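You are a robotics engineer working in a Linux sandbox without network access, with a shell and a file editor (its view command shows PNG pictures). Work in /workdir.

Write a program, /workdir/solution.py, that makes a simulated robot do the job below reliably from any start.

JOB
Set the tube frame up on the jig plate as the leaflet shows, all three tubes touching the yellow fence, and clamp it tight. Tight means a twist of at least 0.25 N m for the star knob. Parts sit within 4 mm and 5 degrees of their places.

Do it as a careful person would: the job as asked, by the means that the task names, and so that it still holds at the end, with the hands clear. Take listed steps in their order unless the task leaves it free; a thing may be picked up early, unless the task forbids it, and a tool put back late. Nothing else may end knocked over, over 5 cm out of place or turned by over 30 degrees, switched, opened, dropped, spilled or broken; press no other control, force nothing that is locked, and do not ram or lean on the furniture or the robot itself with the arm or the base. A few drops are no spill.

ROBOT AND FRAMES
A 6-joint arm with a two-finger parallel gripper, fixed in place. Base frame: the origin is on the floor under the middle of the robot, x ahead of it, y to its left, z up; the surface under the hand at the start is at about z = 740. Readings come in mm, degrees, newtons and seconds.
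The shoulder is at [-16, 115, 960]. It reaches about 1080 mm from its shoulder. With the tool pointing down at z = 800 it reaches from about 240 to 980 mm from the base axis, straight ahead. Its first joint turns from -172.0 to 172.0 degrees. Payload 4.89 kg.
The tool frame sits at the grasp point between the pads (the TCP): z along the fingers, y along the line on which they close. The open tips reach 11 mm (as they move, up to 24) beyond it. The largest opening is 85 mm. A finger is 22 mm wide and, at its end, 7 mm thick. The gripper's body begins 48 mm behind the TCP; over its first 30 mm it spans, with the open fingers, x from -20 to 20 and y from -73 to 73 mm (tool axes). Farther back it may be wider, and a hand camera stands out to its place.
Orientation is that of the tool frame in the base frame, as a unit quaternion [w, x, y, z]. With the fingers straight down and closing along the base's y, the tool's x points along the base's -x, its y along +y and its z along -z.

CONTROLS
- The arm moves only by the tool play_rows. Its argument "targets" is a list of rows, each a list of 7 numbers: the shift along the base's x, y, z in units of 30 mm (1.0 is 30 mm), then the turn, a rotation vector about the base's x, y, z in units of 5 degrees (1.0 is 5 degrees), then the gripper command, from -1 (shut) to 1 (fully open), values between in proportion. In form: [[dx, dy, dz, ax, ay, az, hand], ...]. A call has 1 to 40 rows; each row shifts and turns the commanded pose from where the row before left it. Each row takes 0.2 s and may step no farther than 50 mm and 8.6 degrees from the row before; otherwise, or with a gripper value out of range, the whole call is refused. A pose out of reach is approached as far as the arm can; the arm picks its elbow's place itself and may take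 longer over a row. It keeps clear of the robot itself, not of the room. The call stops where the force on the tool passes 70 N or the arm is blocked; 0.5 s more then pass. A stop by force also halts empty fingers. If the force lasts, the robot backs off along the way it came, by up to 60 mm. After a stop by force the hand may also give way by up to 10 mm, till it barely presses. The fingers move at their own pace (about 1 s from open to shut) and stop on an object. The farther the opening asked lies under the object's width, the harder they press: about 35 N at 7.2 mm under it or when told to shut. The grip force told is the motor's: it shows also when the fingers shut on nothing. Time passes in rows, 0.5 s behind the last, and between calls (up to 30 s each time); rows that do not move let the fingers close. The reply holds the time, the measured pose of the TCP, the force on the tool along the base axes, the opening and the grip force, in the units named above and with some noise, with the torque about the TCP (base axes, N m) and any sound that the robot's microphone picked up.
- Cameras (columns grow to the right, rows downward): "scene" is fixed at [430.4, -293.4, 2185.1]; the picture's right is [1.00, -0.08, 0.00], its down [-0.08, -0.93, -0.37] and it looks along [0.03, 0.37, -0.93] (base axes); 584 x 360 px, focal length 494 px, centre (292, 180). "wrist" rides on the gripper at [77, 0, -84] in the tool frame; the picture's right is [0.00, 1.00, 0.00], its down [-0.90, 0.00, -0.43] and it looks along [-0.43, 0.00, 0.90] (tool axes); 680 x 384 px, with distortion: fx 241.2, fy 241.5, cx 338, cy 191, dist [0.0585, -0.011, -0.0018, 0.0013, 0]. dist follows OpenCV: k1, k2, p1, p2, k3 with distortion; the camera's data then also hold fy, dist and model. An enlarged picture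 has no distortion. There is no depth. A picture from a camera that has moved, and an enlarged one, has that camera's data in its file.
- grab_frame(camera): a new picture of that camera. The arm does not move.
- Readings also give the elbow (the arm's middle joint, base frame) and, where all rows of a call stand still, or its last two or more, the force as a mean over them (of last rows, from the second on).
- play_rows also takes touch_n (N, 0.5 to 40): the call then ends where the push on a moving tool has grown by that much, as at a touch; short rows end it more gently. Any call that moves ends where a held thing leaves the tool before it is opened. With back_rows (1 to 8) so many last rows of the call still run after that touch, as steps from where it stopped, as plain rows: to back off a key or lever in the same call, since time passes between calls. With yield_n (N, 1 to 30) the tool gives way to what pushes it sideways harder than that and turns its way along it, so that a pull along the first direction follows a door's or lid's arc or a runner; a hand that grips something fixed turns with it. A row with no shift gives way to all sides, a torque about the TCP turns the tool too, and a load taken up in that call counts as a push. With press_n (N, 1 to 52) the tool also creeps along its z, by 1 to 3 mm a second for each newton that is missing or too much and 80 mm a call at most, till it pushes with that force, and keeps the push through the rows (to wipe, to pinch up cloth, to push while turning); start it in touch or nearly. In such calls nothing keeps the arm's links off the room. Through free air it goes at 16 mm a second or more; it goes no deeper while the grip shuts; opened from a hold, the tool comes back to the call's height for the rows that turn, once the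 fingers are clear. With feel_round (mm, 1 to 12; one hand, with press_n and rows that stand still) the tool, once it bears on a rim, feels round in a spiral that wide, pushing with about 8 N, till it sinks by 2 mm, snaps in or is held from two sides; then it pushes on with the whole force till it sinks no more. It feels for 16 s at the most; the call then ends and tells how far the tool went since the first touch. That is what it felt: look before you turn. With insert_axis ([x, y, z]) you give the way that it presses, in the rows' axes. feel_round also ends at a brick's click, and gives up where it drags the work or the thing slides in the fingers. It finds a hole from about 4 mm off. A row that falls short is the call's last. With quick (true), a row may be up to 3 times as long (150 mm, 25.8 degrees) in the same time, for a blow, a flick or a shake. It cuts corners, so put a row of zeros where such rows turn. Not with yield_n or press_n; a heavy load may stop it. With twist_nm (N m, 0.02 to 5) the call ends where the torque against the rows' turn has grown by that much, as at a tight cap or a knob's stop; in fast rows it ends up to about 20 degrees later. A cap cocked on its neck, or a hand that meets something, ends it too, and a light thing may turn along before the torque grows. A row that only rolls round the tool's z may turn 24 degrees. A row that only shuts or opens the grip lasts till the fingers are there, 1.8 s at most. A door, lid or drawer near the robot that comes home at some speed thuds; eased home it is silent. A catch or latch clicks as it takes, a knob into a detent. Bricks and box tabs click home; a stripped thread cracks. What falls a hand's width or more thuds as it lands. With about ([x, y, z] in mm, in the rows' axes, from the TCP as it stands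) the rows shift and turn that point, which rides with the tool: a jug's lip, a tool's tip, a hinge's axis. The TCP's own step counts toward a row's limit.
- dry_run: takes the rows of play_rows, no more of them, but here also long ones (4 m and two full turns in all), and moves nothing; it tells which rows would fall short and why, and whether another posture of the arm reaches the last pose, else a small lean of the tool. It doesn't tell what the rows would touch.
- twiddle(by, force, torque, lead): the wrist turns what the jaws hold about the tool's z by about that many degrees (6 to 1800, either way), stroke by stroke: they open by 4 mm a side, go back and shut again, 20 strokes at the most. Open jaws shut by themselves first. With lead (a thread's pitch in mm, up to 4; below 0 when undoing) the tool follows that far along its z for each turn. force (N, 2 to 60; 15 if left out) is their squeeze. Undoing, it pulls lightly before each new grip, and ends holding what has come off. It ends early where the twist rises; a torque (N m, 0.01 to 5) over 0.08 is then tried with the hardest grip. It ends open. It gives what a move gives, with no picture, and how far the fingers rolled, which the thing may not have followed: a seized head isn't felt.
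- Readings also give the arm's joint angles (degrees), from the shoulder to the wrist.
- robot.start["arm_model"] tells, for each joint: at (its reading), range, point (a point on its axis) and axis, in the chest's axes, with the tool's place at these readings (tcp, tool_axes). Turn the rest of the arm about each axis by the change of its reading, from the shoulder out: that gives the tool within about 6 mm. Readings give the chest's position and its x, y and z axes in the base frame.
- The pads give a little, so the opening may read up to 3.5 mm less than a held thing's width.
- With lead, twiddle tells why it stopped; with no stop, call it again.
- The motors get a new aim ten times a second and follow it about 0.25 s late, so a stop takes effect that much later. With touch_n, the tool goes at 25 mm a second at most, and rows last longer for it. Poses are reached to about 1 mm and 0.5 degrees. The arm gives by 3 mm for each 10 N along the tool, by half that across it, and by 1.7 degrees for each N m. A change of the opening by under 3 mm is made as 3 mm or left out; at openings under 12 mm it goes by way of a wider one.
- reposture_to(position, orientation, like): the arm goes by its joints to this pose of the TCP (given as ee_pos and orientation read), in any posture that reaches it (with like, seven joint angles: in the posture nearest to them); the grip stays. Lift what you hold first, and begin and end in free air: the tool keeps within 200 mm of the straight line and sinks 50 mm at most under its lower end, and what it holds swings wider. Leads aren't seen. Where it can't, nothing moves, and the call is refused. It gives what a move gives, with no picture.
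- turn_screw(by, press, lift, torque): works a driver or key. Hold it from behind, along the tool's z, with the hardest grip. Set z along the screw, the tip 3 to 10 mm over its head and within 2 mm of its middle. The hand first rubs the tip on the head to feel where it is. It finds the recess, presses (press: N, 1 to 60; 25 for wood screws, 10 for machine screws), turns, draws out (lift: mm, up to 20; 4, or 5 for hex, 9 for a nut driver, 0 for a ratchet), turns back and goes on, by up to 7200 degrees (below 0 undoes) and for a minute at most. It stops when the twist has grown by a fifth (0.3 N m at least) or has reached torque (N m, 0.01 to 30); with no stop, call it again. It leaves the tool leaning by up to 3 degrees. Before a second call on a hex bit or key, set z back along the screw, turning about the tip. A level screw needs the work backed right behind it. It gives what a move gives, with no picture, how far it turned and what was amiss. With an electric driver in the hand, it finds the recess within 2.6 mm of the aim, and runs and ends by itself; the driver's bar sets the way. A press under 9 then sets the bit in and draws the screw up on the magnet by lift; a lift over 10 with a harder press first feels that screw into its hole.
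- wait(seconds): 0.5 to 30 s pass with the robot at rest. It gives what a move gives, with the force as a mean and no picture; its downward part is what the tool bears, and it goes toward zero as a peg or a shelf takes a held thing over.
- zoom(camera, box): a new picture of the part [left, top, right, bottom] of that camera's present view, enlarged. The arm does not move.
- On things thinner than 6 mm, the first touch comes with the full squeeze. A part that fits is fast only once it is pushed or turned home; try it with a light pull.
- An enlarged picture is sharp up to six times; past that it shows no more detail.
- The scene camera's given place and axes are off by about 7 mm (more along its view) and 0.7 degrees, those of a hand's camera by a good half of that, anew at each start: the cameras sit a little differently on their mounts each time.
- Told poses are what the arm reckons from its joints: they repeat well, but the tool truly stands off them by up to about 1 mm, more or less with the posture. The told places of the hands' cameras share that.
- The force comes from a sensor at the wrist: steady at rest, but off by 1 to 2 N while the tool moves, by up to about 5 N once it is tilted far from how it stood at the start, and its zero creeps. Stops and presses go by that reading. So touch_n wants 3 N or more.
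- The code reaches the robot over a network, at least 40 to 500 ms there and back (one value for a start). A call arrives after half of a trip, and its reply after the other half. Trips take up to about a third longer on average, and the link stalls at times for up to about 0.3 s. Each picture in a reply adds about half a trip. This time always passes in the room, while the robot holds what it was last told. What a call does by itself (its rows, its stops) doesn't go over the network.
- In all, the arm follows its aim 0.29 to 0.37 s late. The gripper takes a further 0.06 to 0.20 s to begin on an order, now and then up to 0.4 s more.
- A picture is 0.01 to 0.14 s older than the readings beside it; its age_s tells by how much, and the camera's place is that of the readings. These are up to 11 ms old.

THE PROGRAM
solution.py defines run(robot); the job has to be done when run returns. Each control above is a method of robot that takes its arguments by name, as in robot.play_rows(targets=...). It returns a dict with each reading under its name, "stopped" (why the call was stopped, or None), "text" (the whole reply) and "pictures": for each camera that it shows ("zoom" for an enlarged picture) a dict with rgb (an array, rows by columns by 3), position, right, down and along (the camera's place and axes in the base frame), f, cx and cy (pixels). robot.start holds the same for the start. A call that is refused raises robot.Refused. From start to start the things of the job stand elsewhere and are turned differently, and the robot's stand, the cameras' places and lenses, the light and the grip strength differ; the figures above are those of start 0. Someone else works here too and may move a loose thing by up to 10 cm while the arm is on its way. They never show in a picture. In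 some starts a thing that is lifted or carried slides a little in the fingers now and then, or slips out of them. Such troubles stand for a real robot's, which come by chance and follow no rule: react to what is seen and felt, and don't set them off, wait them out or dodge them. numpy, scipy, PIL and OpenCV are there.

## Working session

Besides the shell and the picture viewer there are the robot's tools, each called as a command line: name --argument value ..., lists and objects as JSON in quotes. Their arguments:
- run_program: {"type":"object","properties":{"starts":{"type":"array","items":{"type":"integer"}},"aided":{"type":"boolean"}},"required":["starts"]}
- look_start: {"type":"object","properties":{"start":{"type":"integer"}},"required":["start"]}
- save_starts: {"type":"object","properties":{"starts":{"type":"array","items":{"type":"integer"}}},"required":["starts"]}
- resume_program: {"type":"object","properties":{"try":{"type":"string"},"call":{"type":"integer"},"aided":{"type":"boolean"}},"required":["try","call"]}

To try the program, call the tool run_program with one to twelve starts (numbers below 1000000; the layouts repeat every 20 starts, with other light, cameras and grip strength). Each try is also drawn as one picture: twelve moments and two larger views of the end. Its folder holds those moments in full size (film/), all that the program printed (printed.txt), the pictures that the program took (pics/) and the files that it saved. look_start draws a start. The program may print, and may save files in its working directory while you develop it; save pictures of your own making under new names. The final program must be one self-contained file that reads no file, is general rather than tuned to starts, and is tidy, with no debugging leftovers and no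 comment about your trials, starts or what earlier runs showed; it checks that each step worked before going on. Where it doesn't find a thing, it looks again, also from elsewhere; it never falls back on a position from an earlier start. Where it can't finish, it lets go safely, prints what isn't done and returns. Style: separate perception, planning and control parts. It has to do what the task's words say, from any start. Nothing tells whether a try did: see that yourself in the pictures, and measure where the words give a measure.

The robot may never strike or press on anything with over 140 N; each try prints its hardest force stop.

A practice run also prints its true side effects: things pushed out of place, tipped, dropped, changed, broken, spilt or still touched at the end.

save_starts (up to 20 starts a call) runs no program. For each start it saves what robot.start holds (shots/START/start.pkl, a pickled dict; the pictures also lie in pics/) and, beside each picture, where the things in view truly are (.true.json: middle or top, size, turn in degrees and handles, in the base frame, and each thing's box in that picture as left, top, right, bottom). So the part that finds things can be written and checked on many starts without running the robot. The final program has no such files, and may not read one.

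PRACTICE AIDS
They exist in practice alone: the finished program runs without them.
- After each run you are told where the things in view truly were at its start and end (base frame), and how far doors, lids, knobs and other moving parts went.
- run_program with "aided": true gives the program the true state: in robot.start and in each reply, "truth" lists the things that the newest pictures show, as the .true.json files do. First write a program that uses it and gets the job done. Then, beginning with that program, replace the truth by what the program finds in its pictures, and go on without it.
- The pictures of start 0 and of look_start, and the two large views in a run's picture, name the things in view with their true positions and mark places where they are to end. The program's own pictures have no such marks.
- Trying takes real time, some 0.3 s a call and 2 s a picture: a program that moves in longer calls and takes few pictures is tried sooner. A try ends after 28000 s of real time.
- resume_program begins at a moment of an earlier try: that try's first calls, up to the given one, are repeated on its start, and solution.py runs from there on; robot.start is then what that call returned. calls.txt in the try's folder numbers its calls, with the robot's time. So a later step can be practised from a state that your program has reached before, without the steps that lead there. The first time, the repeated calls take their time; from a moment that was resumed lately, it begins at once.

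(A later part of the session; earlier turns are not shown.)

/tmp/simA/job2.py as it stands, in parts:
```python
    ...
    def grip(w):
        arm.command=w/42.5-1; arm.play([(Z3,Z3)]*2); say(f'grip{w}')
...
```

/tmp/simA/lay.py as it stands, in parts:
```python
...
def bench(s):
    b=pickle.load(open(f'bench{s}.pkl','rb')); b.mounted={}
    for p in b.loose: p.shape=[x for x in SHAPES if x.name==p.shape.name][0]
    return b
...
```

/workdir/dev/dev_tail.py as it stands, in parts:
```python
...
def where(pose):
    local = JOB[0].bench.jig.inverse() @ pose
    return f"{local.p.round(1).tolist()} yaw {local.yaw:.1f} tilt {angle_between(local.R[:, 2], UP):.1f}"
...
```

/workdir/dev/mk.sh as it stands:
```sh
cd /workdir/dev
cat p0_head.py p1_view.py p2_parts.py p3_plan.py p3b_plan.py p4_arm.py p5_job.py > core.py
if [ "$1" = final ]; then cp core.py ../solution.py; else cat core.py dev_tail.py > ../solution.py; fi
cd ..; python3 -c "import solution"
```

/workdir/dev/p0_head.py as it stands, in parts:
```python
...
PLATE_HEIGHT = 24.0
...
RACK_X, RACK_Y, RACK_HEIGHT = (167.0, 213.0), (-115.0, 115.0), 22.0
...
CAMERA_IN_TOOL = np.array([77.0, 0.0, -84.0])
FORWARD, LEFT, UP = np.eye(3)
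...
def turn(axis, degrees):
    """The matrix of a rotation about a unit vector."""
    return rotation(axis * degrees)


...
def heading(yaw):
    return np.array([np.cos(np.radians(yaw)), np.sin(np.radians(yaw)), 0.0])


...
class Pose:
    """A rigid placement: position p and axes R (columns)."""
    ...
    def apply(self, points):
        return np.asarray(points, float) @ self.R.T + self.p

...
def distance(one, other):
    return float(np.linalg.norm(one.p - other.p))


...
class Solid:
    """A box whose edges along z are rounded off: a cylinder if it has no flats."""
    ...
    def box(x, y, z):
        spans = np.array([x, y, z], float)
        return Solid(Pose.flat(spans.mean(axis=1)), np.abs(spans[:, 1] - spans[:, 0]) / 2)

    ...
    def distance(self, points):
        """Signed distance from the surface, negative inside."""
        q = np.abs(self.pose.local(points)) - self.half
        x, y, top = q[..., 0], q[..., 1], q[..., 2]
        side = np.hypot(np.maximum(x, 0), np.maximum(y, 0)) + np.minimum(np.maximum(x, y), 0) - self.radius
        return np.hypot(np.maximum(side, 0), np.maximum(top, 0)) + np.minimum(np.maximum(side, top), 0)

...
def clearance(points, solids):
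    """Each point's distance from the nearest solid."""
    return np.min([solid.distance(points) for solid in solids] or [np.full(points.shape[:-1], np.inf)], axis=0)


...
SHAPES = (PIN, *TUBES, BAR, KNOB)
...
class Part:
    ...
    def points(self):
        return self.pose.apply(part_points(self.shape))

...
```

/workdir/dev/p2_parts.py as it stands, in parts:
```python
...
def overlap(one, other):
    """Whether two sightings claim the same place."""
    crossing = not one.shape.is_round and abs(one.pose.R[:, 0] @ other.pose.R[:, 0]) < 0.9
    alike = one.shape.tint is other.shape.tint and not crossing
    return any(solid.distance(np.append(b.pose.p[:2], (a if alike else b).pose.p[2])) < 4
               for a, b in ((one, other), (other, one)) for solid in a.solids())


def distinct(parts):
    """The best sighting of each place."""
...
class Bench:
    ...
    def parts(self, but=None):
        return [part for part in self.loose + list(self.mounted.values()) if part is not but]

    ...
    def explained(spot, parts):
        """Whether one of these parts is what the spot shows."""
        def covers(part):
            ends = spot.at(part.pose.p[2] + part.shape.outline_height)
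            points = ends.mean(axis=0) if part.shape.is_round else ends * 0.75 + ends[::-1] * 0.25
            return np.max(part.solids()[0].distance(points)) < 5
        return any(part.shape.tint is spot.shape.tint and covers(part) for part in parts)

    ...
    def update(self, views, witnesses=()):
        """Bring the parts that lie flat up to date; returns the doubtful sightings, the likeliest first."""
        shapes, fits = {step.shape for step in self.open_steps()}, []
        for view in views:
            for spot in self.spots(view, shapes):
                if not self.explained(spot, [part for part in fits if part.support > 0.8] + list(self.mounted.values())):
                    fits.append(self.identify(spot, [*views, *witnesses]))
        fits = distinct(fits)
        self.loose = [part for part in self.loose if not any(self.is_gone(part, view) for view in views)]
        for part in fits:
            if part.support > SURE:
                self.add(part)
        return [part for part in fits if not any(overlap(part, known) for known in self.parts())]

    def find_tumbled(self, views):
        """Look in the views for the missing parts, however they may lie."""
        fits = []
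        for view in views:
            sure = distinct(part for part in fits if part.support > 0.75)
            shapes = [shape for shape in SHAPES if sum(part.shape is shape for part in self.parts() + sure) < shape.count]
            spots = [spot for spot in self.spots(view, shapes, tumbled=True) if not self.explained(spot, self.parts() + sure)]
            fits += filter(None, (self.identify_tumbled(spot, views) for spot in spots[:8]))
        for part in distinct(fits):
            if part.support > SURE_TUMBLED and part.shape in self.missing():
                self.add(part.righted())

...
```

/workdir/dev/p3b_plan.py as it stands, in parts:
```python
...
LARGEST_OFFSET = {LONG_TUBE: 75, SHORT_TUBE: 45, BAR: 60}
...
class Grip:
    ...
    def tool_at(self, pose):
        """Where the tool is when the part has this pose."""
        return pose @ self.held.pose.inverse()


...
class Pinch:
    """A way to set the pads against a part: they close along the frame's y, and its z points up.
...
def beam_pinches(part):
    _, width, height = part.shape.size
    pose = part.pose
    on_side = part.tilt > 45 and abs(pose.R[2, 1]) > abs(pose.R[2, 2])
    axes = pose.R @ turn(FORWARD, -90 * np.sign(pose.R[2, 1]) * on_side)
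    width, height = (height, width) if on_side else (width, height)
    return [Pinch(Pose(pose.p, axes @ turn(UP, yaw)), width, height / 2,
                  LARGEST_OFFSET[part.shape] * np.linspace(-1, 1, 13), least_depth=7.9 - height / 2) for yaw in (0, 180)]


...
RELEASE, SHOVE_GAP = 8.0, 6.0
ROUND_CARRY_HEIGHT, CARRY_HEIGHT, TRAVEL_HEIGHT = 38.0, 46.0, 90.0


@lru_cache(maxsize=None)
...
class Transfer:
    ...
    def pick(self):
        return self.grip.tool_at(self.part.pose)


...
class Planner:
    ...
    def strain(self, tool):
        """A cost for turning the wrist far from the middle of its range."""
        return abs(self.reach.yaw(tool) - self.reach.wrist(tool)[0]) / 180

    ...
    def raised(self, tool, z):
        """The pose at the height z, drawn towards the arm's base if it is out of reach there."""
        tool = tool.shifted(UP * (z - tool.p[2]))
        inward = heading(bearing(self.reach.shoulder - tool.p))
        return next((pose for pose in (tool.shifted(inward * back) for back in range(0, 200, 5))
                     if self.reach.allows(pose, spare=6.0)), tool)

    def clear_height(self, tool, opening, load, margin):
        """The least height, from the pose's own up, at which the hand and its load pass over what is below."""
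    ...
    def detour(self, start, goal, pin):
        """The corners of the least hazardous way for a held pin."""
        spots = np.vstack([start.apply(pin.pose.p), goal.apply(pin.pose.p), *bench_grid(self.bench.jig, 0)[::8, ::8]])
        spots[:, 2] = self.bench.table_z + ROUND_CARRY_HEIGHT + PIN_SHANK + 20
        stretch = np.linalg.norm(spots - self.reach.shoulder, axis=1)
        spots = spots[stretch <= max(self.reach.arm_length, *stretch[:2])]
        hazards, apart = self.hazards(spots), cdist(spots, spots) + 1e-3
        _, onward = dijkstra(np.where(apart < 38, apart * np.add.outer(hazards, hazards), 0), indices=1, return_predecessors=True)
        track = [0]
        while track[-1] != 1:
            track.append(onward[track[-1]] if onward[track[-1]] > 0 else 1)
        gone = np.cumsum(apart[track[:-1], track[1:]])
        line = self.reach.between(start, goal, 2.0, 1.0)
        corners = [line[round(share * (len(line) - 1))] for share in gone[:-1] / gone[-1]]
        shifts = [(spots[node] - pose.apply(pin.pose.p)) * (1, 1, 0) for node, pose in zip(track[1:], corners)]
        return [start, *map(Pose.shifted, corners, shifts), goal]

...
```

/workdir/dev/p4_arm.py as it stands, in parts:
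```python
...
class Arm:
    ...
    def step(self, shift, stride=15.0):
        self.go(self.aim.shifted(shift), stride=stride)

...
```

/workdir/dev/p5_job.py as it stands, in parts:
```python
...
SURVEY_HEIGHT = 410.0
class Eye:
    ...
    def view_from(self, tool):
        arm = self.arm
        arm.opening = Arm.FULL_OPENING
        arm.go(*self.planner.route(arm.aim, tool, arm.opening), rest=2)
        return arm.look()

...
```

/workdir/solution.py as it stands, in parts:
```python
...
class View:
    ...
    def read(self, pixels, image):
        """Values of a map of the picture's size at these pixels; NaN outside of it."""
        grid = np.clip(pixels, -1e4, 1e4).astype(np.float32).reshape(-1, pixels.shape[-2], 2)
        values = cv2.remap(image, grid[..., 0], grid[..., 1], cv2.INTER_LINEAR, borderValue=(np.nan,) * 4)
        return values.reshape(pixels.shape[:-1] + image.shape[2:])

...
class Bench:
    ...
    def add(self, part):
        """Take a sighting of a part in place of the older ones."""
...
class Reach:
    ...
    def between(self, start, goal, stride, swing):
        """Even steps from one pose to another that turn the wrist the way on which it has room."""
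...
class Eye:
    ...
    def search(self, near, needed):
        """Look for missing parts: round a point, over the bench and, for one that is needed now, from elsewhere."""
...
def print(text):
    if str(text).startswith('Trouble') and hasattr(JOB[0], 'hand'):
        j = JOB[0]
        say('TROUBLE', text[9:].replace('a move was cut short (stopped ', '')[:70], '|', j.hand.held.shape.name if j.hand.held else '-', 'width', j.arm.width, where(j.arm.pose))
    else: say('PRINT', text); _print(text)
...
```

```bash
cd /workdir/dev; cat p4_arm.py
```

```text
# ======================================================================================
# Control: the arm
# ======================================================================================

class Trouble(Exception):
    """A step did not work; the message tells what was seen or felt."""


class Impasse(Trouble):
    """A trouble that is likely to stay: no way to go on was found."""


class Arm:
    """Moves the tool along straight lines, works the fingers and takes pictures.

    `pose` is where the tool is, `aim` where it has been told to be.  A stop leaves the aim uncertain;
    it is then learnt again as the mean over the `fixes` at the ends of free moves.
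    """

    ROW_SHIFT, ROW_TURN, FULL_OPENING = 30.0, 5.0, 85.0
    WIDE = (113, 0, 567, 256)
    STILL = (NOUGHT, NOUGHT)

    def __init__(self, robot):
        self.robot = robot
        self.reach = Reach(robot.start)
        self.mount, self.gains = np.zeros(6), np.ones(3)
        self.note(robot.start)
        self.aim, self.fixes = self.pose, 1
        self.opening = min(self.width, self.FULL_OPENING)
        self.lens = View(robot.start["pictures"]["wrist"])
        self.lens_in_tool = self.pose.inverse() @ self.lens.told

    def note(self, reply):
        w, x, y, z = reply["orientation"]
        self.pose = Pose(np.array(reply["ee_pos"], float), Rotation.from_quat([x, y, z, w]).as_matrix())
        self.width = float(reply["width"])
        self.reply = reply

    def call(self, control, **arguments):
        try:
            return getattr(self.robot, control)(**arguments)
        except self.robot.Refused as refusal:
            raise Trouble(f"the robot refused {control}: {refusal}") from refusal

    def play(self, steps, **options):
        """Play (shift, rotation vector) steps; returns why they were stopped, or None."""
        hand = 2 * self.opening / self.FULL_OPENING - 1
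        for first in range(0, len(steps), 40):
            batch = steps[first:first + 40]
            rows = [[*(shift / self.ROW_SHIFT).tolist(), *(spin / self.ROW_TURN).tolist(), hand] for shift, spin in batch]
            self.note(self.call("play_rows", targets=rows, **options))
            for shift, spin in batch:
                self.aim = Pose(self.aim.p + shift, rotation(spin) @ self.aim.R)
            if self.reply["stopped"] or "press_n" in options or distance(self.aim, self.pose) > 6:
                self.aim, self.fixes = self.pose, 0
            if self.reply["stopped"]:
                return self.reply["stopped"]
        return None

    def move(self, *goals, stride=40.0, rest=1, **options):
        """Go through the goals in turn; returns why the move was stopped, or None."""
        steps = []
        for start, goal in zip((self.aim,) + goals, goals):
            poses = self.reach.between(start, goal, stride, 8.0)
            steps += [(b.p - a.p, rotation_vector(b.R @ a.R.T)) for a, b in zip(poses, poses[1:])]
        return self.play(steps + [self.STILL] * rest, **options)

    def go(self, *goals, **options):
        """A move through free air."""
        far = distance(self.aim, goals[-1]) > 5
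        stopped = self.move(*goals, **options)
        if stopped:
            raise Trouble(f"a move was cut short ({stopped})")
        if far:
            self.fixes = min(self.fixes + 1, 6)
            self.aim = Pose(self.aim.p + (self.pose.p - self.aim.p) / self.fixes,
                            rotation(rotation_vector(self.pose.R @ self.aim.R.T) / self.fixes) @ self.aim.R)

    def step(self, shift, stride=15.0):
        self.go(self.aim.shifted(shift), stride=stride)

    def feel(self, shift, force=5.0, stride=3.0):
        """Move slowly until something is touched; returns whether it was."""
        stopped = self.move(self.aim.shifted(shift), stride=stride, rest=0, touch_n=force)
        if stopped and "force" not in stopped:
            raise Trouble(f"a move was cut short ({stopped})")
        return bool(stopped)

    def weigh(self, shift=NOUGHT):
        """Make a small step; returns the force and the torque at rest after it."""
        self.go(self.aim.shifted(shift), rest=4)
        return np.array([self.reply.get("mean force", self.reply["ft_force"]), self.reply["torque"]], float)

    def feel_round(self, radius, force):
        """Press down and circle until what is held drops into its hole."""
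        self.play([self.STILL] * 2, press_n=force, feel_round=radius, insert_axis=[0, 0, -1])

    def set_opening(self, opening):
        self.opening = float(np.clip(opening, 0, self.FULL_OPENING))
        self.play([self.STILL] * 2)

    def screw(self, degrees, torque):
        """Turn what is between the fingers down its thread; returns whether the torque was reached."""
        self.note(self.call("twiddle", by=degrees, force=15, torque=torque, lead=THREAD_PITCH))
        self.aim, self.fixes, self.opening = self.pose, 0, self.width
        return "rose to the torque" in (self.reply["stopped"] or "")

    def look_round(self):
        """The whole pictures of both cameras."""
        return [View(self.call("grab_frame", camera=camera)["pictures"][camera]) for camera in ("scene", "wrist")]

    def look(self, box=WIDE):
        picture = self.call("zoom", camera="wrist", box=[int(v) for v in box])["pictures"]["zoom"]
        hand = finger_solids(self.width) + palm_solids()[:1]
        return View(picture, self.mount, [solid.placed(self.pose) for solid in hand], self.gains)

    def look_at(self, points, margin=10.0):
        """An enlarged picture of these points and so many mm round them."""
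        self.lens.told = self.pose @ self.lens_in_tool
        self.lens.remount(self.mount)
        uv = self.lens.project(points[self.lens.camera.local(points)[:, 2] > 20])
        size = np.array(self.lens.rgb.shape[1::-1], float)
        pad = margin / self.lens.mm_per_pixel(points.mean(axis=0))
        low, high = np.clip(uv.min(axis=0) - pad, 0, size), np.clip(uv.max(axis=0) + pad, 0, size)
        half = size / 2 * np.clip(np.max((high - low) / size), 1 / 5, 0.99)
        middle = np.clip((low + high) / 2, half, size - half)
        return self.look((*(middle - half), *(middle + half)))


# ======================================================================================
# Control: finding the jig
# ======================================================================================

CALIBRATION_VIEWS = (((0, 0), 0, 340, 0), ((-130, 0), 0, 300, 0), ((130, 0), 0, 300, 0), ((0, 0), -90, 260, 0),
                     ((0, 0), -45, 260, -25), ((0, 0), 45, 260, 18), ((0, 0), 90, 260, 0))


def lookouts(arm):
    """Views in which to seek the jig: those of the start, then new ones from high up over the bench."""
    yield from map(View, arm.robot.start["pictures"].values())
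    ahead = bearing(arm.pose.p)
    for swing in (0, -25, -50, -75, 25):
        arm.go(Pose(heading(ahead + swing) * 520 + UP * 1180, tool_down(ahead + swing, -15)), rest=2)
        yield from arm.look_round()


def find_jig(arm):
    """The jig frame to a few mm."""
    arm.step(UP * max(0.0, 1060 - arm.pose.p[2]), stride=40.0)
    for view in lookouts(arm):
        jig = find_jig_roughly(view, TABLE_Z_GUESS + PLATE_HEIGHT)
        if jig and arm.reach.allows(viewpoint(jig.p, jig.yaw + 90, 340)):
            arm.go(viewpoint(jig.p, jig.yaw + 90, 340), rest=2)
            view = arm.look()
            jig = snap_to_holes(view, find_jig_roughly(view, jig.p[2]) or jig)
            if jig:
                return jig
    raise Trouble("the jig plate is not to be seen")


def measure_jig(arm):
    """The exact jig frame; the same pictures tell how the hand camera sits on its mount, and its colour cast."""
    rough = find_jig(arm)
    for nearer in (0, 30):
        sightings = []
        for aim, yaw, away, lean in CALIBRATION_VIEWS:
            arm.go(viewpoint(rough.apply([*aim, 0]), rough.yaw + 90 + yaw, away - nearer, lean), rest=2)
            view = arm.look()
            seen = snap_to_holes(view, rough)
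            if seen:
                sightings.append((view, *sight_holes(view, seen)))
        if sum(len(places) >= 6 for _, places, _ in sightings) >= 3:
            jig, mount, error = calibrate(sightings, rough)
            if error < 0.6:
                arm.mount, arm.gains = mount, white_balance([view for view, _, _ in sightings], jig)
                return jig
    raise Trouble("the plate's holes do not show well enough to measure the jig")
```

```bash
cd /workdir/dev; cat p5_job.py
```

```text
# ======================================================================================
# Control: looking for parts
# ======================================================================================

SURVEY_VIEWS = ((320, -150, 0), (320, -90, -22), (0, -90, -22), (0, -150, 0), (-350, -150, 0), (-350, -90, -22))
SURVEY_HEIGHT = 410.0


class Eye:
    """Carries the hand camera about and keeps the bench up to date."""

    def __init__(self, arm, planner):
        self.arm, self.planner, self.bench = arm, planner, planner.bench

    def view_from(self, tool):
        arm = self.arm
        arm.opening = Arm.FULL_OPENING
        arm.go(*self.planner.route(arm.aim, tool, arm.opening), rest=2)
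        return arm.look()

    def close_up(self, part):
        return self.arm.look_at(part.points())

    def examine(self, point, away):
        """Look at a place from two sides, and from a third if a part is still missing; returns the views."""
        tools = self.planner.vantages(point, away)
        views = [self.view_from(tool) for tool in tools[:2][::-1]][::-1]
        self.bench.update(views[:1], views[1:])
        if self.bench.missing():
            views += [self.view_from(tool) for tool in tools[2:]]
            self.bench.update(views[1:], views[:1])
            self.bench.find_tumbled(views)
        return views

    def survey(self, shift=NOUGHT):
        """Look over the whole bench, and more closely at what may be a missing part."""
        bench, views = self.bench, []
        for x, y, lean in SURVEY_VIEWS:
            axes = tool_down(bench.jig.yaw + 90, lean)
            views.append(self.view_from(Pose(bench.jig.apply([x, y, SURVEY_HEIGHT] + shift) - axes @ CAMERA_IN_TOOL, axes)))
        if bench.table is None:
            bench.table = find_table(views, bench.jig)
        leaflet = not bench.leaflet and find_leaflet(views, bench.jig)
        if leaflet:
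            bench.leaflet = [solid.placed(leaflet) for solid in leaflet_solids()]
        doubtful = [part for part in bench.update(views) if part.shape in bench.missing()]
        for part in doubtful[:4]:
            if part.shape in bench.missing():
                self.examine(part.pose.p, 190 + part.shape.length / 2)

    def search(self, near, needed):
        """Look for missing parts: round a point, over the bench and, for one that is needed now, from elsewhere."""
        bench = self.bench
        if near is not None and bench.missing():
            self.examine(near, 310)
        if bench.missing():
            self.survey()
        for shift in ((110, 40, -40), (-110, -40, -40)):
            if needed in bench.missing() and not any(part.shape is needed for part in bench.loose):
                self.examine(bench.jig.p, 330)
                self.survey(np.array(shift, float))

    def inspect(self, part):
        """Look at a loose part from near by; returns it as it lies now, or None if it is no longer there."""
        bench = self.bench
        bench.loose.remove(part)
        older = list(bench.loose)
        views = self.examine(part.pose.p, 170 + part.shape.length / 2)
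        seen = [other for other in bench.loose
                if other.shape is part.shape and other not in older and distance(other.pose, part.pose) < 45]
        if not seen:
            return None
        part = min(seen, key=lambda other: distance(other.pose, part.pose))
        bench.refine(part, views)
        return part

    def resight(self, part):
        """Where exactly a part is, if a new picture shows it where it should be; else None."""
        seen = self.bench.resight(part, self.close_up(part))
        return seen.pose if seen.support > 0.45 * part.support else None

    def confirm(self, part):
        pose = self.resight(part)
        if not pose:
            raise Trouble(f"the {part.shape.name} is not where it should be")
        return pose

    def review(self):
        """Check the mounted parts in two pictures of the jig."""
        tools = self.planner.vantages(self.bench.jig.apply([-35, 0, 30]), 330)
        self.bench.review([self.view_from(tool) for tool in tools[:2][::-1]])


# ======================================================================================
# Control: handling parts
# ======================================================================================

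class Hand:
    """Takes, carries, sets down and pushes parts.  `held` is the part in the tool frame, if any."""

    def __init__(self, arm, planner, eye):
        self.arm, self.planner, self.bench, self.eye = arm, planner, planner.bench, eye
        self.held = self.grip = self.sighted = None

    def travel(self, goal, opening=None):
        arm = self.arm
        if opening is not None:
            arm.opening = opening
        stride = 40.0 if not self.held else 10.0 if self.held.shape.is_round else 20.0
        arm.go(*self.planner.route(arm.aim, goal, max(arm.width, arm.opening), self.held), stride=stride, rest=2)

    def load(self):
        """The held part where it is now."""
        return Part(self.held.shape, self.arm.pose @ self.held.pose, 1.0)

    def is_holding(self):
        return self.held is not None and self.arm.width > self.grip.width - 7

    def sight_held(self, pose):
        """The held part in the tool frame as a new picture shows it, starting from a guess."""
        arm = self.arm
        part = Part(self.held.shape, arm.pose @ pose)
        freedom = (0.1, 0.1, 5.0, 0.1, 0.1, 0.3) if part.shape.is_round else (1.0, 1.0, 4.0, 0.1, 3.0, 1.0)
        view = self.eye.close_up(part)
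        seen = fit_part([view], part, freedom, [], turn(UP, bearing(arm.pose.R[:, 1]) - 90))
        return Part(part.shape, arm.pose.inverse() @ seen.pose, plain_support([view], seen, []))

    def follow_slide(self):
        """Check that the part is still held, and follow it if it has slid between the fingers."""
        held = self.held
        if not self.is_holding():
            raise Trouble(f"the {held.shape.name} has left the fingers")
        seen = self.sight_held(self.sighted)
        slide = seen.pose @ self.sighted.inverse()
        if seen.support > 0.35 and np.linalg.norm(slide.apply(held.points()) - held.points(), axis=1).max() > 1.5:
            held.pose, self.sighted = slide @ held.pose, seen.pose

    def take(self, plan):
        """Grip a part, having checked in pictures that it is still there, and lift it."""
        arm, part = self.arm, plan.part
        out = way_out(plan.pick)
        self.travel(plan.pick.shifted(out * 40), plan.opening)
        seen = self.eye.confirm(part)
        part.pose = Pose(seen.p, part.pose.R if part.shape is PIN else seen.R)
        arm.go(plan.pick.shifted(out * 32))
        self.planner.failed_picks.append(plan.pick)
        if arm.feel(-out * 32, 6.0):
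            raise Trouble(f"the fingers met something on their way down to the {part.shape.name}")
        place = arm.pose.local((self.eye.resight(part) or part.pose).p)
        arm.set_opening(0)
        if not -6 < arm.width - plan.grip.width < 4:
            raise Trouble(f"the fingers shut to {arm.width:.0f} mm on the {part.shape.name}")
        self.planner.failed_picks.pop()
        self.bench.loose.remove(part)
        self.grip, planned = plan.grip, plan.grip.held.pose
        self.held = Part(part.shape, Pose(np.array([place[0], planned.p[1], place[2]]), planned.R))
        self.sighted = self.sight_held(self.held.pose).pose
        arm.step(UP * 36)

    def tool_for(self, goal):
        return goal @ self.held.pose.inverse()

    def height_over(self, goal):
        return self.load().pose.p[2] - goal.p[2]

    def hover(self, goal, height):
        """Bring the held part so high over a goal, looking at it on the way down."""
        self.travel(self.tool_for(goal).shifted(UP * (height + 12)))
        self.follow_slide()
        self.arm.go(self.tool_for(goal).shifted(UP * height), stride=10.0, rest=2)

    def lower(self, goal):
        """Lower the held part until it bears on something; returns how high over the goal that is."""
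        self.arm.feel(-UP * (self.height_over(goal) + 6))
        if abs(self.height_over(goal)) > 2:
            self.follow_slide()
        return self.height_over(goal)

    def let_go(self):
        """Open the fingers and draw them off; returns the part as it was left."""
        arm, part = self.arm, self.load()
        arm.set_opening(arm.width + RELEASE)
        self.held = None
        arm.step(way_out(arm.aim) * 40)
        return part

    def set_down(self, goal):
        """Put the held part on the open table."""
        self.travel(self.tool_for(goal).shifted(UP * 25))
        self.arm.feel(-UP * 35)
        self.bench.loose.append(self.let_go())

    def put_aside(self):
        """Put the held part on the open table near by, or where it is if there is no such place."""
        options = (self.planner.best_goal(self.grip, goals) for goals in self.planner.better_places(self.load()))
        best = next(filter(None, options), None)
        if best:
            self.set_down(best[1])
        else:
            self.set_down_here()

    def set_down_here(self):
        self.arm.feel(-UP * (self.load().points()[:, 2].min() - self.bench.table_z + 8))
        self.bench.loose.append(self.let_go())

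    def back_off(self):
        """Get clear of whatever the hand has met, keeping hold of a part only if it is still gripped."""
        arm = self.arm
        if not self.held:
            arm.set_opening(max(arm.width + RELEASE, arm.opening) if arm.opening < arm.width - 3 else arm.opening)
        arm.move(arm.aim.shifted((UP if self.held else way_out(arm.aim)) * 36), stride=12.0, rest=2)
        if not self.is_holding():
            self.held = None

    def shove(self, plan):
        arm = self.arm
        self.travel(plan.start.shifted(UP * 45), 0.0)
        self.eye.confirm(plan.part)
        if arm.feel(-UP * 45, 6.0) or arm.feel(plan.shift, 12.0):
            raise Trouble(f"the fingers met something while pushing the {plan.part.shape.name}")
        back = plan.shift / np.linalg.norm(plan.shift) * -SHOVE_GAP
        arm.go(arm.aim.shifted(back), arm.aim.shifted(back + UP * 45), stride=15.0)
        plan.part.pose = plan.part.pose.shifted(plan.shift + back)

    def push_home(self, side, way):
        """Push a tube at a point of its side (jig frame) with the shut fingers' edge until it stops."""
        arm, jig = self.arm, self.bench.jig
        side, way = jig.apply(side), jig.R @ way
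        yaw = min(bearing(way), bearing(-way), key=lambda yaw: self.planner.strain(Pose(side, tool_down(yaw))))
        home = Pose(side - way * 11 + UP * (tip_reach(0) + 4), tool_down(yaw))
        self.travel(home.shifted(UP * 40 - way * 11), 0.0)
        if arm.feel(-UP * 40, 6.0):
            raise Trouble("the fingers met something on their way down beside a tube")
        for force in (9.0, 18.0):
            touched = arm.feel(way * ((home.p - arm.aim.p) @ way + 6), force, stride=1.5)
            short = (home.p - arm.pose.p) @ way
            if short < 2:
                break
        arm.go(arm.aim.shifted(-way * 5), arm.aim.shifted(UP * 40 - way * 5), stride=15.0)
        if not touched or short > 2:
            raise Trouble(f"a tube that was pushed home stops {short:.0f} mm short of its place")


# ======================================================================================
# The job
# ======================================================================================

PATIENCE = 45
TIGHT = 0.5


def attempt(action, *arguments):
    """Take an action, and only tell of any trouble with it."""
    try:
        action(*arguments)
    except Trouble as trouble:
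        print(f"Trouble: {trouble}.")


class Job:
    """Works through the leaflet, one checked action at a time."""

    def __init__(self, arm):
        self.arm = arm
        self.bench = Bench(measure_jig(arm))
        self.planner = Planner(self.bench, arm.reach)
        self.eye = Eye(arm, self.planner)
        self.hand = Hand(arm, self.planner, self.eye)
        self.last_place = self.sought = None
        self.troubled = self.accounted = self.reviewed = self.square = self.tight = False

    # ---- seating a part that hovers over its place

    def seat_in_hole(self, step, goal):
        """A pin into its hole, or the bar over the stud."""
        if self.hand.lower(goal) > step.rim / 2:
            self.arm.feel_round(3.0, 10.0)
            self.hand.lower(goal)

    def seat_long_tube(self, _step, goal):
        self.hand.lower(goal)

    def seat_short_tube(self, step, goal):
        """Ease it in between the long tubes, shifting it away from whichever end catches."""
        arm, hand, across = self.arm, self.hand, self.bench.jig.R[:, 1]
        for _ in range(7):
            over, free = arm.aim, arm.weigh()
            while hand.height_over(goal) > step.rim - 4:
                force, torque = arm.weigh(-UP * 1.2) - free
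                if force[2] > 1.5:
                    break
            else:
                hand.lower(goal)
                return
            contact = arm.pose.p + np.cross(UP, torque) / force[2] * 1000
            side = np.sign((contact - hand.load().pose.p) @ across)
            arm.go(over, over.shifted(-across * side * 0.8), stride=5.0)

    def seat_knob(self, step, goal):
        """Set it on the stud and start it on the thread."""
        if self.hand.lower(goal) > step.rim - 1.2:
            self.arm.feel_round(2.5, 8.0)
        if self.hand.height_over(goal) < step.rim + 3:
            self.arm.screw(360, TIGHT)

    # ---- actions

    def mount(self, plan):
        hand, step, shape = self.hand, plan.step, plan.part.shape
        seat = {LONG_TUBE: self.seat_long_tube, SHORT_TUBE: self.seat_short_tube, KNOB: self.seat_knob}
        hand.take(plan)
        hand.hover(plan.goal, step.rim + 4)
        seat.get(shape, self.seat_in_hole)(step, plan.goal)
        height = hand.height_over(plan.goal)
        if height > step.play[2] + 2:
            raise Trouble(f"the {shape.name} stops {height:.0f} mm over its place")
        part = hand.let_go()
        self.bench.mounted[step] = part
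        if shape is KNOB:
            self.reviewed = False
            return
        part.pose = plan.goal
        part.pose = self.eye.confirm(part)
        if shape is LONG_TUBE:
            self.push_home(step, step.pushes)
        if shape is SHORT_TUBE:
            self.square = False

    def push_home(self, step, pushes):
        for side, way in pushes:
            self.hand.push_home(side, way)
        self.bench.mounted[step].pose = self.bench.jig @ step.place

    def square_up(self):
        """Push the long tubes against their pins, then all three against the fence."""
        for which in (slice(1, None), slice(0, 1)):
            for step in STEPS:
                if step.pushes:
                    self.push_home(step, step.pushes[which])
        self.square = True

    def fetch(self, part, step=None):
        """Look at a loose part, then mount it or else put it where and how it is easier to take."""
        self.last_place = part.pose.p
        self.sought = self.eye.inspect(part)
        if not self.sought:
            self.accounted = False
            return
        plan = self.planner.next_move(self.sought, step)
        if not plan:
            raise Impasse(f"there is no room to take the {part.shape.name}")
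        if isinstance(plan, Shove):
            self.hand.shove(plan)
        elif plan.step:
            self.mount(plan)
        else:
            self.hand.take(plan)
            self.hand.set_down(plan.goal)
        self.sought = None

    def tighten(self):
        """Screw the knob down until the wrist feels the full twist."""
        arm, knob = self.arm, self.bench.mounted[KNOB_STEP]
        centre = np.append(knob.pose.p[:2], self.bench.jig.apply(KNOB_STEP.place.p)[2] + tip_reach(KNOB_FLATS) - 6)
        tool = min((Pose(centre, tool_down(knob.pose.yaw + yaw)) for yaw in range(0, 360, 60)), key=self.planner.strain)
        self.hand.travel(tool.shifted(UP * 40), KNOB_FLATS + 18)
        if arm.feel(-UP * 40, 6.0):
            raise Trouble("the fingers met something on their way down to the star knob")
        for _ in range(5):
            self.tight = arm.screw(1080, TIGHT)
            if self.tight:
                break
            arm.go(Pose(centre, tool_down(bearing(arm.pose.R[:, 1]) - 90)))
        arm.set_opening(KNOB_FLATS + 18)
        arm.step(UP * 45)
        if not self.tight:
            raise Trouble("the star knob does not come tight")

    def recover(self):
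        """Get clear after a trouble, and take nothing that the hand was near for granted."""
        if self.hand.held:
            self.last_place = np.append(self.hand.load().pose.p[:2], self.bench.jig.p[2])
        if self.sought in self.bench.loose:
            self.bench.loose.remove(self.sought)
        self.troubled = self.accounted = False
        if self.bench.off_plate(self.arm.pose.p) < 160:
            self.reviewed = self.square = False
        self.hand.back_off()

    def advance(self):
        """Take the next action; returns whether there was any left."""
        bench, steps = self.bench, self.bench.due_steps()
        if self.troubled:
            self.recover()
        elif self.hand.held:
            self.hand.put_aside()
        elif not self.accounted:
            self.eye.search(self.last_place, steps and steps[0].shape)
            self.accounted = True
        elif bench.strays():
            self.reviewed = self.square = False
            self.fetch(bench.strays()[0])
        elif bench.mounted and not self.reviewed:
            self.eye.review()
            self.reviewed, self.last_place = True, bench.jig.p
            self.accounted = not bench.missing()
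        elif steps in ([BAR_STEP], [KNOB_STEP]) and not self.square:
            self.square_up()
            self.reviewed = False
        elif steps:
            if not any(part.shape is steps[0].shape for part in bench.loose):
                raise Impasse(f"no {steps[0].shape.name} is to be seen")
            self.fetch(*self.planner.choose(steps))
        elif not self.tight:
            self.tighten()
            self.reviewed = False
        else:
            return False
        return True

    def work(self):
        """Go on until the job is done, or until many actions in a row have not brought it further."""
        most_mounted, patience = 0, PATIENCE
        while patience > 0:
            try:
                if not self.advance():
                    return
            except Trouble as trouble:
                print(f"Trouble: {trouble}.")
                self.troubled = True
                patience -= PATIENCE // 3 if isinstance(trouble, Impasse) else 0
            patience -= 1
            if len(self.bench.mounted) > most_mounted:
                most_mounted, patience = len(self.bench.mounted), PATIENCE

    def finish(self):
        """Put down whatever is still held and take the hand clear of the jig."""
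        hand, jig = self.hand, self.bench.jig
        if self.troubled:
            attempt(self.recover)
        for release in (hand.put_aside, hand.set_down_here):
            if hand.held:
                attempt(release)
        if not hand.held:
            attempt(hand.travel, Pose(jig.apply([0, -120, 230]), tool_down(jig.yaw + 90)))

    def faults(self):
        """What is not as the leaflet has it."""
        found = [f"a {step.shape.name} is not in its place" for step in self.bench.open_steps()]
        for step, part in self.bench.mounted.items():
            shift, angle = self.bench.miss(step, part)
            if np.abs(shift).max() > 3 or angle > 4 or (step.shape in TUBES and shift[0] > 1.5):
                found.append(f"a {step.shape.name} is {np.linalg.norm(shift):.0f} mm and {angle:.0f} degrees off its place")
        return found + ["the star knob is not tight"] * (not self.tight)


def run(robot):
    try:
        job = Job(Arm(robot))
    except Trouble as trouble:
        print(f"Not done: nothing is set up, since {trouble}.")
        return
    job.work()
    job.finish()
    faults = job.faults()
    print("Not done: " + "; ".join(faults) + "." if faults else "The frame is set up and clamped.")
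```

```bash
cd /workdir/dev; mkdir -p old4; cp p*.py old4/; sh mk.sh final; cd ..; python3 - <<'E'
import ast,re,collections
src=open('solution.py').read()
t=ast.parse(src)
names=collections.Counter(re.findall(r'[A-Za-z_]\w*',src))
defs=set()
for n in ast.walk(t):
    if isinstance(n,(ast.FunctionDef,ast.ClassDef)): defs.add(n.name)
    if isinstance(n,ast.Name) and isinstance(n.ctx,ast.Store): defs.add(n.id)
    if isinstance(n,ast.Attribute) and isinstance(n.ctx,ast.Store): defs.add(n.attr)
    if isinstance(n,ast.alias): defs.add((n.asname or n.name))
    if isinstance(n,ast.arg): defs.add(n.arg)
print('used once:',sorted(d for d in defs if names[d]<2))
L=src.split('\n')
print(len(L))
for i,l in enumerate(L,1):
    if len(l)>120: print(i,len(l),l.strip()[:150])
print([ (i,l) for i,l in enumerate(L,1) if re.search(r'\b(open\(|start \d|trial|debug|TODO|truth|pickle|json)',l)])
E
python3 -m pyflakes solution.py 2>&1 | head; python3 -m pycodestyle --max-line-length=130 solution.py 2>&1 | head
```

```text
used once: ['__matmul__', '_blue', '_red', '_step', 'run']
2288
182 123 return [Solid.box((-half_width, half_width), (side * (face + inner), side * (face + outer)), (tip - top, tip - bottom))
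199 124 Solid.box(RACK_X, RACK_Y, (table, table + RACK_HEIGHT)), Solid.box((178, 202), (-138, 138), (table, table + 6))]
206 123 return [board, Solid.box(x, (40, 195), (0, 65)), Solid.box(x, (90, 190), (0, 150)), Solid.box(x, (140, 180), (0, 240))]
1081 121 if not self.explained(spot, [part for part in fits if part.support > 0.8] + list(self.mounted.values())):
1095 122 shapes = [shape for shape in SHAPES if sum(part.shape is shape for part in self.parts() + sure) < shape.count]
1096 126 spots = [spot for spot in self.spots(view, shapes, tumbled=True) if not self.explained(spot, self.parts() + sure)]
1265 121 LARGEST_OFFSET[part.shape] * np.linspace(-1, 1, 13), least_depth=7.9 - height / 2) for yaw in (0, 180)]
1280 124 found = [Pinch(Pose(part.pose.p, axes @ turn(UP, yaw)), length, width / 2, np.array((0, 2, 4, 8, -4)) * heading(yaw)[0],
1396 121 return sum(distance(tool, other) < 20 and abs(tool.R[:, 1] @ other.R[:, 1]) > 0.9 for other in self.failed_picks)
1408 127 tools = [(grip.tool_at(goal), goal) for goal, (_, roll, z) in zip(goals, upward) if z < -0.6 and abs(roll) < most_roll]
1409 124 options = [(self.strain(tool) + 3 * (1 + tool.R[2, 2]) + 4 * abs(tool.R[2, 1]), tool, goal) for tool, goal in tools]
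1464 124 spots = bench.jig.apply([[x, y, height - PLATE_HEIGHT] for x in range(-460, 441, 30) for y in range(-160, 141, 30)])
1473 125 if clearance(moved.points(), others).min() > 28 and min(map(bench.from_edge, moved.points()[::20])) > 50:
1617 130 _, onward = dijkstra(np.where(apart < 38, apart * np.add.outer(hazards, hazards), 0), indices=1, return_predecessors=True)
1633 125 line = [start] + [pose for a, b in zip(corners, corners[1:]) for pose in self.reach.between(a, b, 16.1, 6.0)[1:]]
1636 123 way = [self.raised(pose, z) for pose, z in zip(line, np.max(heights - 8.0 * np.maximum(apart - 1, 0), axis=1))]
1692 122 rows = [[*(shift / self.ROW_SHIFT).tolist(), *(spin / self.ROW_TURN).tolist(), hand] for shift, spin in batch]
1861 124 views.append(self.view_from(Pose(bench.jig.apply([x, y, SURVEY_HEIGHT] + shift) - axes @ CAMERA_IN_TOOL, axes)))
2274 124 found.append(f"a {step.shape.name} is {np.linalg.norm(shift):.0f} mm and {angle:.0f} degrees off its place")
[]
python3.13: No module named pyflakes
python3.13: No module named pycodestyle
```

```bash
cd /workdir/dev; python3 - <<'E'
def sub(f,a,b):
    s=open(f).read()
    assert s.count(a)==1,(f,a,s.count(a))
    open(f,'w').write(s.replace(a,b))
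sub('p0_head.py','''    return [Solid.box((-half_width, half_width), (side * (face + inner), side * (face + outer)), (tip - top, tip - bottom))
            for half_width, inner, outer, bottom, top in ((11, 0, 7, 0, 38), (8, 7, 13.2, 6, 43), (14, 0, 13, 38, 62),
                                                          (11, 13, 33, 44, 62))
            for side in (-1, 1)]
''','''    pieces = ((11, 0, 7, 0, 38), (8, 7, 13.2, 6, 43), (14, 0, 13, 38, 62), (11, 13, 33, 44, 62))
    return [Solid.box((-half, half), (side * (face + inner), side * (face + outer)), (tip - top, tip - bottom))
            for half, inner, outer, bottom, top in pieces for side in (-1, 1)]
''')
sub('p0_head.py','''            Solid.box(RACK_X, RACK_Y, (table, table + RACK_HEIGHT)), Solid.box((178, 202), (-138, 138), (table, table + 6))]
''','''            Solid.box(RACK_X, RACK_Y, (table, table + RACK_HEIGHT)),
            Solid.box((178, 202), (-138, 138), (table, table + 6))]
''')
sub('p0_head.py','''    return [board, Solid.box(x, (40, 195), (0, 65)), Solid.box(x, (90, 190), (0, 150)), Solid.box(x, (140, 180), (0, 240))]
''','''    return [board] + [Solid.box(x, y, (0, top)) for y, top in (((40, 195), 65), ((90, 190), 150), ((140, 180), 240))]
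''')
sub('p2_parts.py','''                if not self.explained(spot, [part for part in fits if part.support > 0.8] + list(self.mounted.values())):
''','''                known = [part for part in fits if part.support > 0.8] + list(self.mounted.values())
                if not self.explained(spot, known):
''')
sub('p2_parts.py','''        return [part for part in fits if not any(overlap(part, known) for known in self.parts())]
''','''        return [part for part in fits if not any(overlap(part, other) for other in self.parts())]
''')
sub('p2_parts.py','''            sure = distinct(part for part in fits if part.support > 0.75)
            shapes = [shape for shape in SHAPES if sum(part.shape is shape for part in self.parts() + sure) < shape.count]
            spots = [spot for spot in self.spots(view, shapes, tumbled=True) if not self.explained(spot, self.parts() + sure)]
''','''            known = self.parts() + distinct(part for part in fits if part.support > 0.75)
            shapes = [shape for shape in SHAPES if sum(part.shape is shape for part in known) < shape.count]
            spots = [spot for spot in self.spots(view, shapes, tumbled=True) if not self.explained(spot, known)]
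''')
sub('p3b_plan.py','''    return [Pinch(Pose(pose.p, axes @ turn(UP, yaw)), width, height / 2,
                  LARGEST_OFFSET[part.shape] * np.linspace(-1, 1, 13), least_depth=7.9 - height / 2) for yaw in (0, 180)]
''','''    offsets = LARGEST_OFFSET[part.shape] * np.linspace(-1, 1, 13)
    return [Pinch(Pose(pose.p, axes @ turn(UP, yaw)), width, height / 2, offsets, least_depth=7.9 - height / 2)
            for yaw in (0, 180)]
''')
sub('p3b_plan.py','''    found = [Pinch(Pose(part.pose.p, axes @ turn(UP, yaw)), length, width / 2, np.array((0, 2, 4, 8, -4)) * heading(yaw)[0],
                   (0, 45, -45, 52, -52, 38, -38, 25, -25)) for yaw in (0, 180)]
''','''    offsets, leans = np.array((0, 2, 4, 8, -4)), (0, 45, -45, 52, -52, 38, -38, 25, -25)
    found = [Pinch(Pose(part.pose.p, axes @ turn(UP, yaw)), length, width / 2, offsets * heading(yaw)[0], leans)
             for yaw in (0, 180)]
''')
sub('p3b_plan.py','''        return sum(distance(tool, other) < 20 and abs(tool.R[:, 1] @ other.R[:, 1]) > 0.9 for other in self.failed_picks)
''','''        return sum(distance(tool, pick) < 20 and abs(tool.R[:, 1] @ pick.R[:, 1]) > 0.9 for pick in self.failed_picks)
''')
sub('p3b_plan.py','''        tools = [(grip.tool_at(goal), goal) for goal, (_, roll, z) in zip(goals, upward) if z < -0.6 and abs(roll) < most_roll]
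        options = [(self.strain(tool) + 3 * (1 + tool.R[2, 2]) + 4 * abs(tool.R[2, 1]), tool, goal) for tool, goal in tools]
''','''        goals = [goal for goal, (_, roll, z) in zip(goals, upward) if z < -0.6 and abs(roll) < most_roll]
        options = [(self.strain(tool) + 3 * (1 + tool.R[2, 2]) + 4 * abs(tool.R[2, 1]), tool, goal)
                   for tool, goal in zip(map(grip.tool_at, goals), goals)]
''')
sub('p3b_plan.py','''        spots = bench.jig.apply([[x, y, height - PLATE_HEIGHT] for x in range(-460, 441, 30) for y in range(-160, 141, 30)])
''','''        spots = bench.jig.apply(list(product(range(-460, 441, 30), range(-160, 141, 30), [height - PLATE_HEIGHT])))
''')
sub('p3b_plan.py','''                    if clearance(moved.points(), others).min() > 28 and min(map(bench.from_edge, moved.points()[::20])) > 50:
''','''                    points = moved.points()
                    if clearance(points, others).min() > 28 and min(map(bench.from_edge, points[::20])) > 50:
''')
sub('p3b_plan.py','''        """The corners of the least hazardous way for a held pin."""
''','''        """The corners of the least hazardous way for a held pin, over a grid whose nodes 0 and 1 are its ends."""
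''')
sub('p3b_plan.py','''        _, onward = dijkstra(np.where(apart < 38, apart * np.add.outer(hazards, hazards), 0), indices=1, return_predecessors=True)
''','''        links = np.where(apart < 38, apart * np.add.outer(hazards, hazards), 0)
        _, onward = dijkstra(links, indices=1, return_predecessors=True)
''')
sub('p3b_plan.py','''            line = [start] + [pose for a, b in zip(corners, corners[1:]) for pose in self.reach.between(a, b, 16.1, 6.0)[1:]]
            heights = np.array([self.clear_height(pose, opening, load, max(margin, 4.0)) for pose in line])
            apart = np.abs(np.subtract.outer(np.arange(len(line)), np.arange(len(line))))
            way = [self.raised(pose, z) for pose, z in zip(line, np.max(heights - 8.0 * np.maximum(apart - 1, 0), axis=1))]
''','''            legs = [self.reach.between(a, b, WAY_SPACING, 6.0)[1:] for a, b in zip(corners, corners[1:])]
            line = sum(legs, [start])
            heights = np.array([self.clear_height(pose, opening, load, max(margin, 4.0)) for pose in line])
            apart = np.abs(np.subtract.outer(np.arange(len(line)), np.arange(len(line))))
            ramped = np.max(heights - 8.0 * np.maximum(apart - 1, 0), axis=1)
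            way = list(map(self.raised, line, ramped))
''')
sub('p3b_plan.py','''ROUND_CARRY_HEIGHT, CARRY_HEIGHT, TRAVEL_HEIGHT = 38.0, 46.0, 90.0
''','''ROUND_CARRY_HEIGHT, CARRY_HEIGHT, TRAVEL_HEIGHT = 38.0, 46.0, 90.0
WAY_SPACING = 16.1
''')
sub('p4_arm.py','''            rows = [[*(shift / self.ROW_SHIFT).tolist(), *(spin / self.ROW_TURN).tolist(), hand] for shift, spin in batch]
''','''            rows = [np.r_[shift / self.ROW_SHIFT, spin / self.ROW_TURN, hand].tolist() for shift, spin in batch]
''')
sub('p5_job.py','''            views.append(self.view_from(Pose(bench.jig.apply([x, y, SURVEY_HEIGHT] + shift) - axes @ CAMERA_IN_TOOL, axes)))
''','''            camera = bench.jig.apply([x, y, SURVEY_HEIGHT] + shift)
            views.append(self.view_from(Pose(camera - axes @ CAMERA_IN_TOOL, axes)))
''')
sub('p5_job.py','''                found.append(f"a {step.shape.name} is {np.linalg.norm(shift):.0f} mm and {angle:.0f} degrees off its place")
''','''                off = f"{np.linalg.norm(shift):.0f} mm and {angle:.0f} degrees"
                found.append(f"a {step.shape.name} is {off} off its place")
''')
E
sh mk.sh final; cd ..; awk 'length>120' solution.py; tail -5 solution.py; cat dev/sumr.sh; cat dev/dev_tail.py | head -80; ls; ls dev
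```

```text
        return
    job.work()
    job.finish()
    faults = job.faults()
    print("Not done: " + "; ".join(faults) + "." if faults else "The frame is set up and clamped.")
# sumr.sh RUN : troubles and last review of each try
for d in /workdir/runs/$1_start*; do echo "--- $(basename $d) $(grep -c '^.*feel_round' $d/log.txt) feel_round; $(grep -E 'PRINT' $d/log.txt | cut -c1-150)"; grep -E "TROUBLE|INJECTED|NONE|shove|Traceback" $d/log.txt | sed 's/the held thing left the tool.*|\( [a-z ]*width\)/slip\1/; s/ yaw.*//' | cut -c1-150 | head -${2:-12}; done


# ---- practice only
import pickle, os, json, random, traceback
CFG = json.load(open('/workdir/dev/cfg.json'))
LOG = [None]
JOB = [None]
def say(*what):
    if LOG[0] is None: LOG[0] = open('log.txt', 'w')
    j = JOB[0]
    print(f"[{j.arm.reply['clock']:.0f}]" if j and hasattr(j, 'arm') else '', *what, file=LOG[0], flush=True) if False else LOG[0].write((f"[{j.arm.reply['clock']:.0f}] " if j and hasattr(j, 'arm') else '') + ' '.join(map(str, what)) + '\n')
    LOG[0].flush()
np.set_printoptions(suppress=True)
_print = print
def print(text):
    if str(text).startswith('Trouble') and hasattr(JOB[0], 'hand'):
        j = JOB[0]
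        say('TROUBLE', text[9:].replace('a move was cut short (stopped ', '')[:70], '|', j.hand.held.shape.name if j.hand.held else '-', 'width', j.arm.width, where(j.arm.pose))
    else: say('PRINT', text); _print(text)
def where(pose):
    local = JOB[0].bench.jig.inverse() @ pose
    return f"{local.p.round(1).tolist()} yaw {local.yaw:.1f} tilt {angle_between(local.R[:, 2], UP):.1f}"
def tell(p): return f"{p.shape.name} {where(p.pose)} s{p.support:.2f}" if p else None
class Counting:
    def __init__(self, robot, n=0): self.r, self.n, self.start, self.truth = robot, n, robot.start, None
    def __getattr__(self, k):
        f = getattr(self.r, k)
        if k == 'Refused': return f
        def g(**a):
            self.n += 1
            r = f(**a)
            if k == 'zoom': self.truth = r.get('truth')
            return r
        return g
def state_of(job):
    b = job.bench; P = lambda p: (p.shape.name, p.pose.p, p.pose.R, p.support)
    S = lambda s: (s.pose.p, s.pose.R, s.half, s.radius)
    return dict(jig=(b.jig.p, b.jig.R), table=b.table, leaflet=[S(s) for s in b.leaflet], loose=[P(p) for p in b.loose],
              mounted={STEPS.index(k): P(p) for k, p in b.mounted.items()}, mount=job.arm.mount, gains=job.arm.gains, opening=job.arm.opening, aim=(job.arm.aim.p, job.arm.aim.R),
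              flags={k: getattr(job, k) for k in ('last_place', 'accounted', 'reviewed', 'square', 'tight', 'troubled')})
def bench_of(st):
    N = {s.name: s for s in SHAPES}
    P = lambda t: Part(N[t[0]], Pose(t[1], t[2]), t[3])
    b = Bench(Pose(*st['jig'])); b.table = st['table']; b.leaflet = [Solid(Pose(s[0], s[1]), s[2], s[3]) for s in st['leaflet']]
    b.loose = [P(t) for t in st['loose']]; b.mounted = {STEPS[k]: P(t) for k, t in st['mounted'].items()}
    return b
def pack(v):
    return dict(rgb=np.clip(v.rgb, 0, 255).astype(np.uint8), position=v.camera.p, right=v.camera.R[:, 0], down=v.camera.R[:, 1], along=v.camera.R[:, 2], f=v.f, cx=v.centre[0], cy=v.centre[1],
                screens=[(s.pose.p, s.pose.R, s.half, s.radius) for s in v.screens])
def unpack(d): return View(d, np.zeros(6), [Solid(Pose(s[0], s[1]), s[2], s[3]) for s in d['screens']])
def hook(cls, name, before=None, after=None):
    f = getattr(cls, name)
    def g(self, *a, **k):
        b = before(self, *a, **k) if before else None
        r = f(self, *a, **k)
        if after: after(self, r, b, *a, **k)
        return r
    setattr(cls, name, g)
def _adv(job):
    if not job.hand.held: pickle.dump(state_of(job), open(f'state_{job.arm.robot.n:03d}.pkl', 'wb'))
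    say('== call', job.arm.robot.n, 'mounted', len(job.bench.mounted), 'loose', len(job.bench.loose), *[k for k in ('accounted', 'reviewed', 'square') if not getattr(job, k)])
def _case(kind):
    def f(b, views, *a):
        j = JOB[0]
        pickle.dump(dict(state=state_of(j), views=[pack(v) for v in views], truth=j.arm.robot.truth), open(f'{kind}_{j.arm.robot.n:03d}.pkl', 'wb'))
        return list(b.loose)
    return f
def _plan(tag):
    def f(s, r, b, plan):
        say(tag, 'width', s.arm.width, 'N', s.arm.reply['gripper_force'], 'held', s.held.pose.p.round(1), 'lean', round(angle_between(plan.grip.held.pose.R[:, 2], -UP)), 'open', plan.opening)
    return f
def install():
    hook(Job, 'advance', _adv)
    hook(Job, '__init__', lambda s, a: JOB.__setitem__(0, s), lambda s, r, b, a: say('jig', s.bench.jig.p.round(1), round(s.bench.jig.yaw, 2), s.arm.gains.round(2)))
    hook(Bench, 'find_tumbled', _case('tumbled'), lambda s, r, b, v: say('tumbled', JOB[0].arm.robot.n, [tell(p) for p in s.loose if p not in b], 'missing', [x.name for x in s.missing()]))
    hook(Bench, 'review', _case('review'), lambda s, r, b, v: say('review', JOB[0].arm.robot.n, *[f"{STEPS.index(k)}:{s.miss(k, p)[0].round(1).tolist()}{s.miss(k, p)[1]:.1f}/{p.support:.2f}".replace(' ', '') for k, p in s.mounted.items()]))
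    hook(Eye, 'survey', None, lambda s, r, b, *a: say('survey', [(p.shape.name[:2], round(p.support, 2)) for p in s.bench.loose], 'missing', [x.name for x in s.bench.missing()]))
    hook(Eye, 'inspect', None, lambda s, r, b, p: say('inspect', tell(r) or 'NONE for ' + tell(p)))
    hook(Bench, 'resight', None, lambda s, r, b, p, v: say('confirm', (r.pose.p - p.pose.p).round(1), round(wrap(r.pose.yaw - p.pose.yaw), 1), round(r.support, 2)))
    hook(Hand, 'take', None, _plan('took'))
dev
pics
runs
sheet0.png
sheet1.png
shots
solution.py
start0
v.png
v1.png
v2.png
v3.png
a.pkl
b.pkl
bench0.pkl
bench1.pkl
bench10.pkl
bench11.pkl
bench12.pkl
bench13.pkl
bench14.pkl
bench15.pkl
bench16.pkl
bench17.pkl
bench18.pkl
bench19.pkl
bench2.pkl
bench3.pkl
bench4.pkl
bench5.pkl
bench7.pkl
bench8.pkl
bench9.pkl
cal0.py
cfg.json
common.py
core.py
data.py
dev_tail.py
gaps.py
job0.py
job1.py
job2.py
job3.py
job4.py
lay.py
lib0.py
m1.py
m2.py
mk.sh
o1.txt
o2.txt
old1
old2
old3
old4
p0_head.py
p1_view.py
p2_parts.py
p3_plan.py
p3b_plan.py
p4_arm.py
p5_job.py
resume.txt
s0a.txt
s1a.txt
s2a.txt
show.py
show2.py
sim.py
simv.py
sumr.sh
t1.py
t10.py
t11.py
t12.py
t13.py
t13.txt
t14.py
t15.py
t16.py
t17.py
t18.py
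t19.py
t2.py
t20.py
t21.py
t3.py
t4.py
t5.py
t6.py
t7.py
t8.py
t9.py
why.py
x0.npy
```

```bash
cd /workdir/dev; python3 - <<'E'
def sub(f,a,b,n=1):
    s=open(f).read()
    assert s.count(a)==n,(f,a,s.count(a))
    open(f,'w').write(s.replace(a,b))
sub('p5_job.py','''PATIENCE = 45
TIGHT = 0.5
''','''PATIENCE = 45
TIGHT = 0.5
# A picture that the fits can make no sense of is met like any other trouble.
TROUBLES = (Trouble, ValueError, IndexError, cv2.error)
''')
sub('p5_job.py','except Trouble as trouble:','except TROUBLES as trouble:',3)
E
sh mk.sh final; cd ..; grep -n "except" solution.py; cmp solution.py dev/core.py && echo final; md5sum solution.py
```

```text
1693:        except self.robot.Refused as refusal:
2089:    except TROUBLES as trouble:
2261:            except TROUBLES as trouble:
2294:    except TROUBLES as trouble:
final
f99792200298348c3a84b68dbe536e67  solution.py
```

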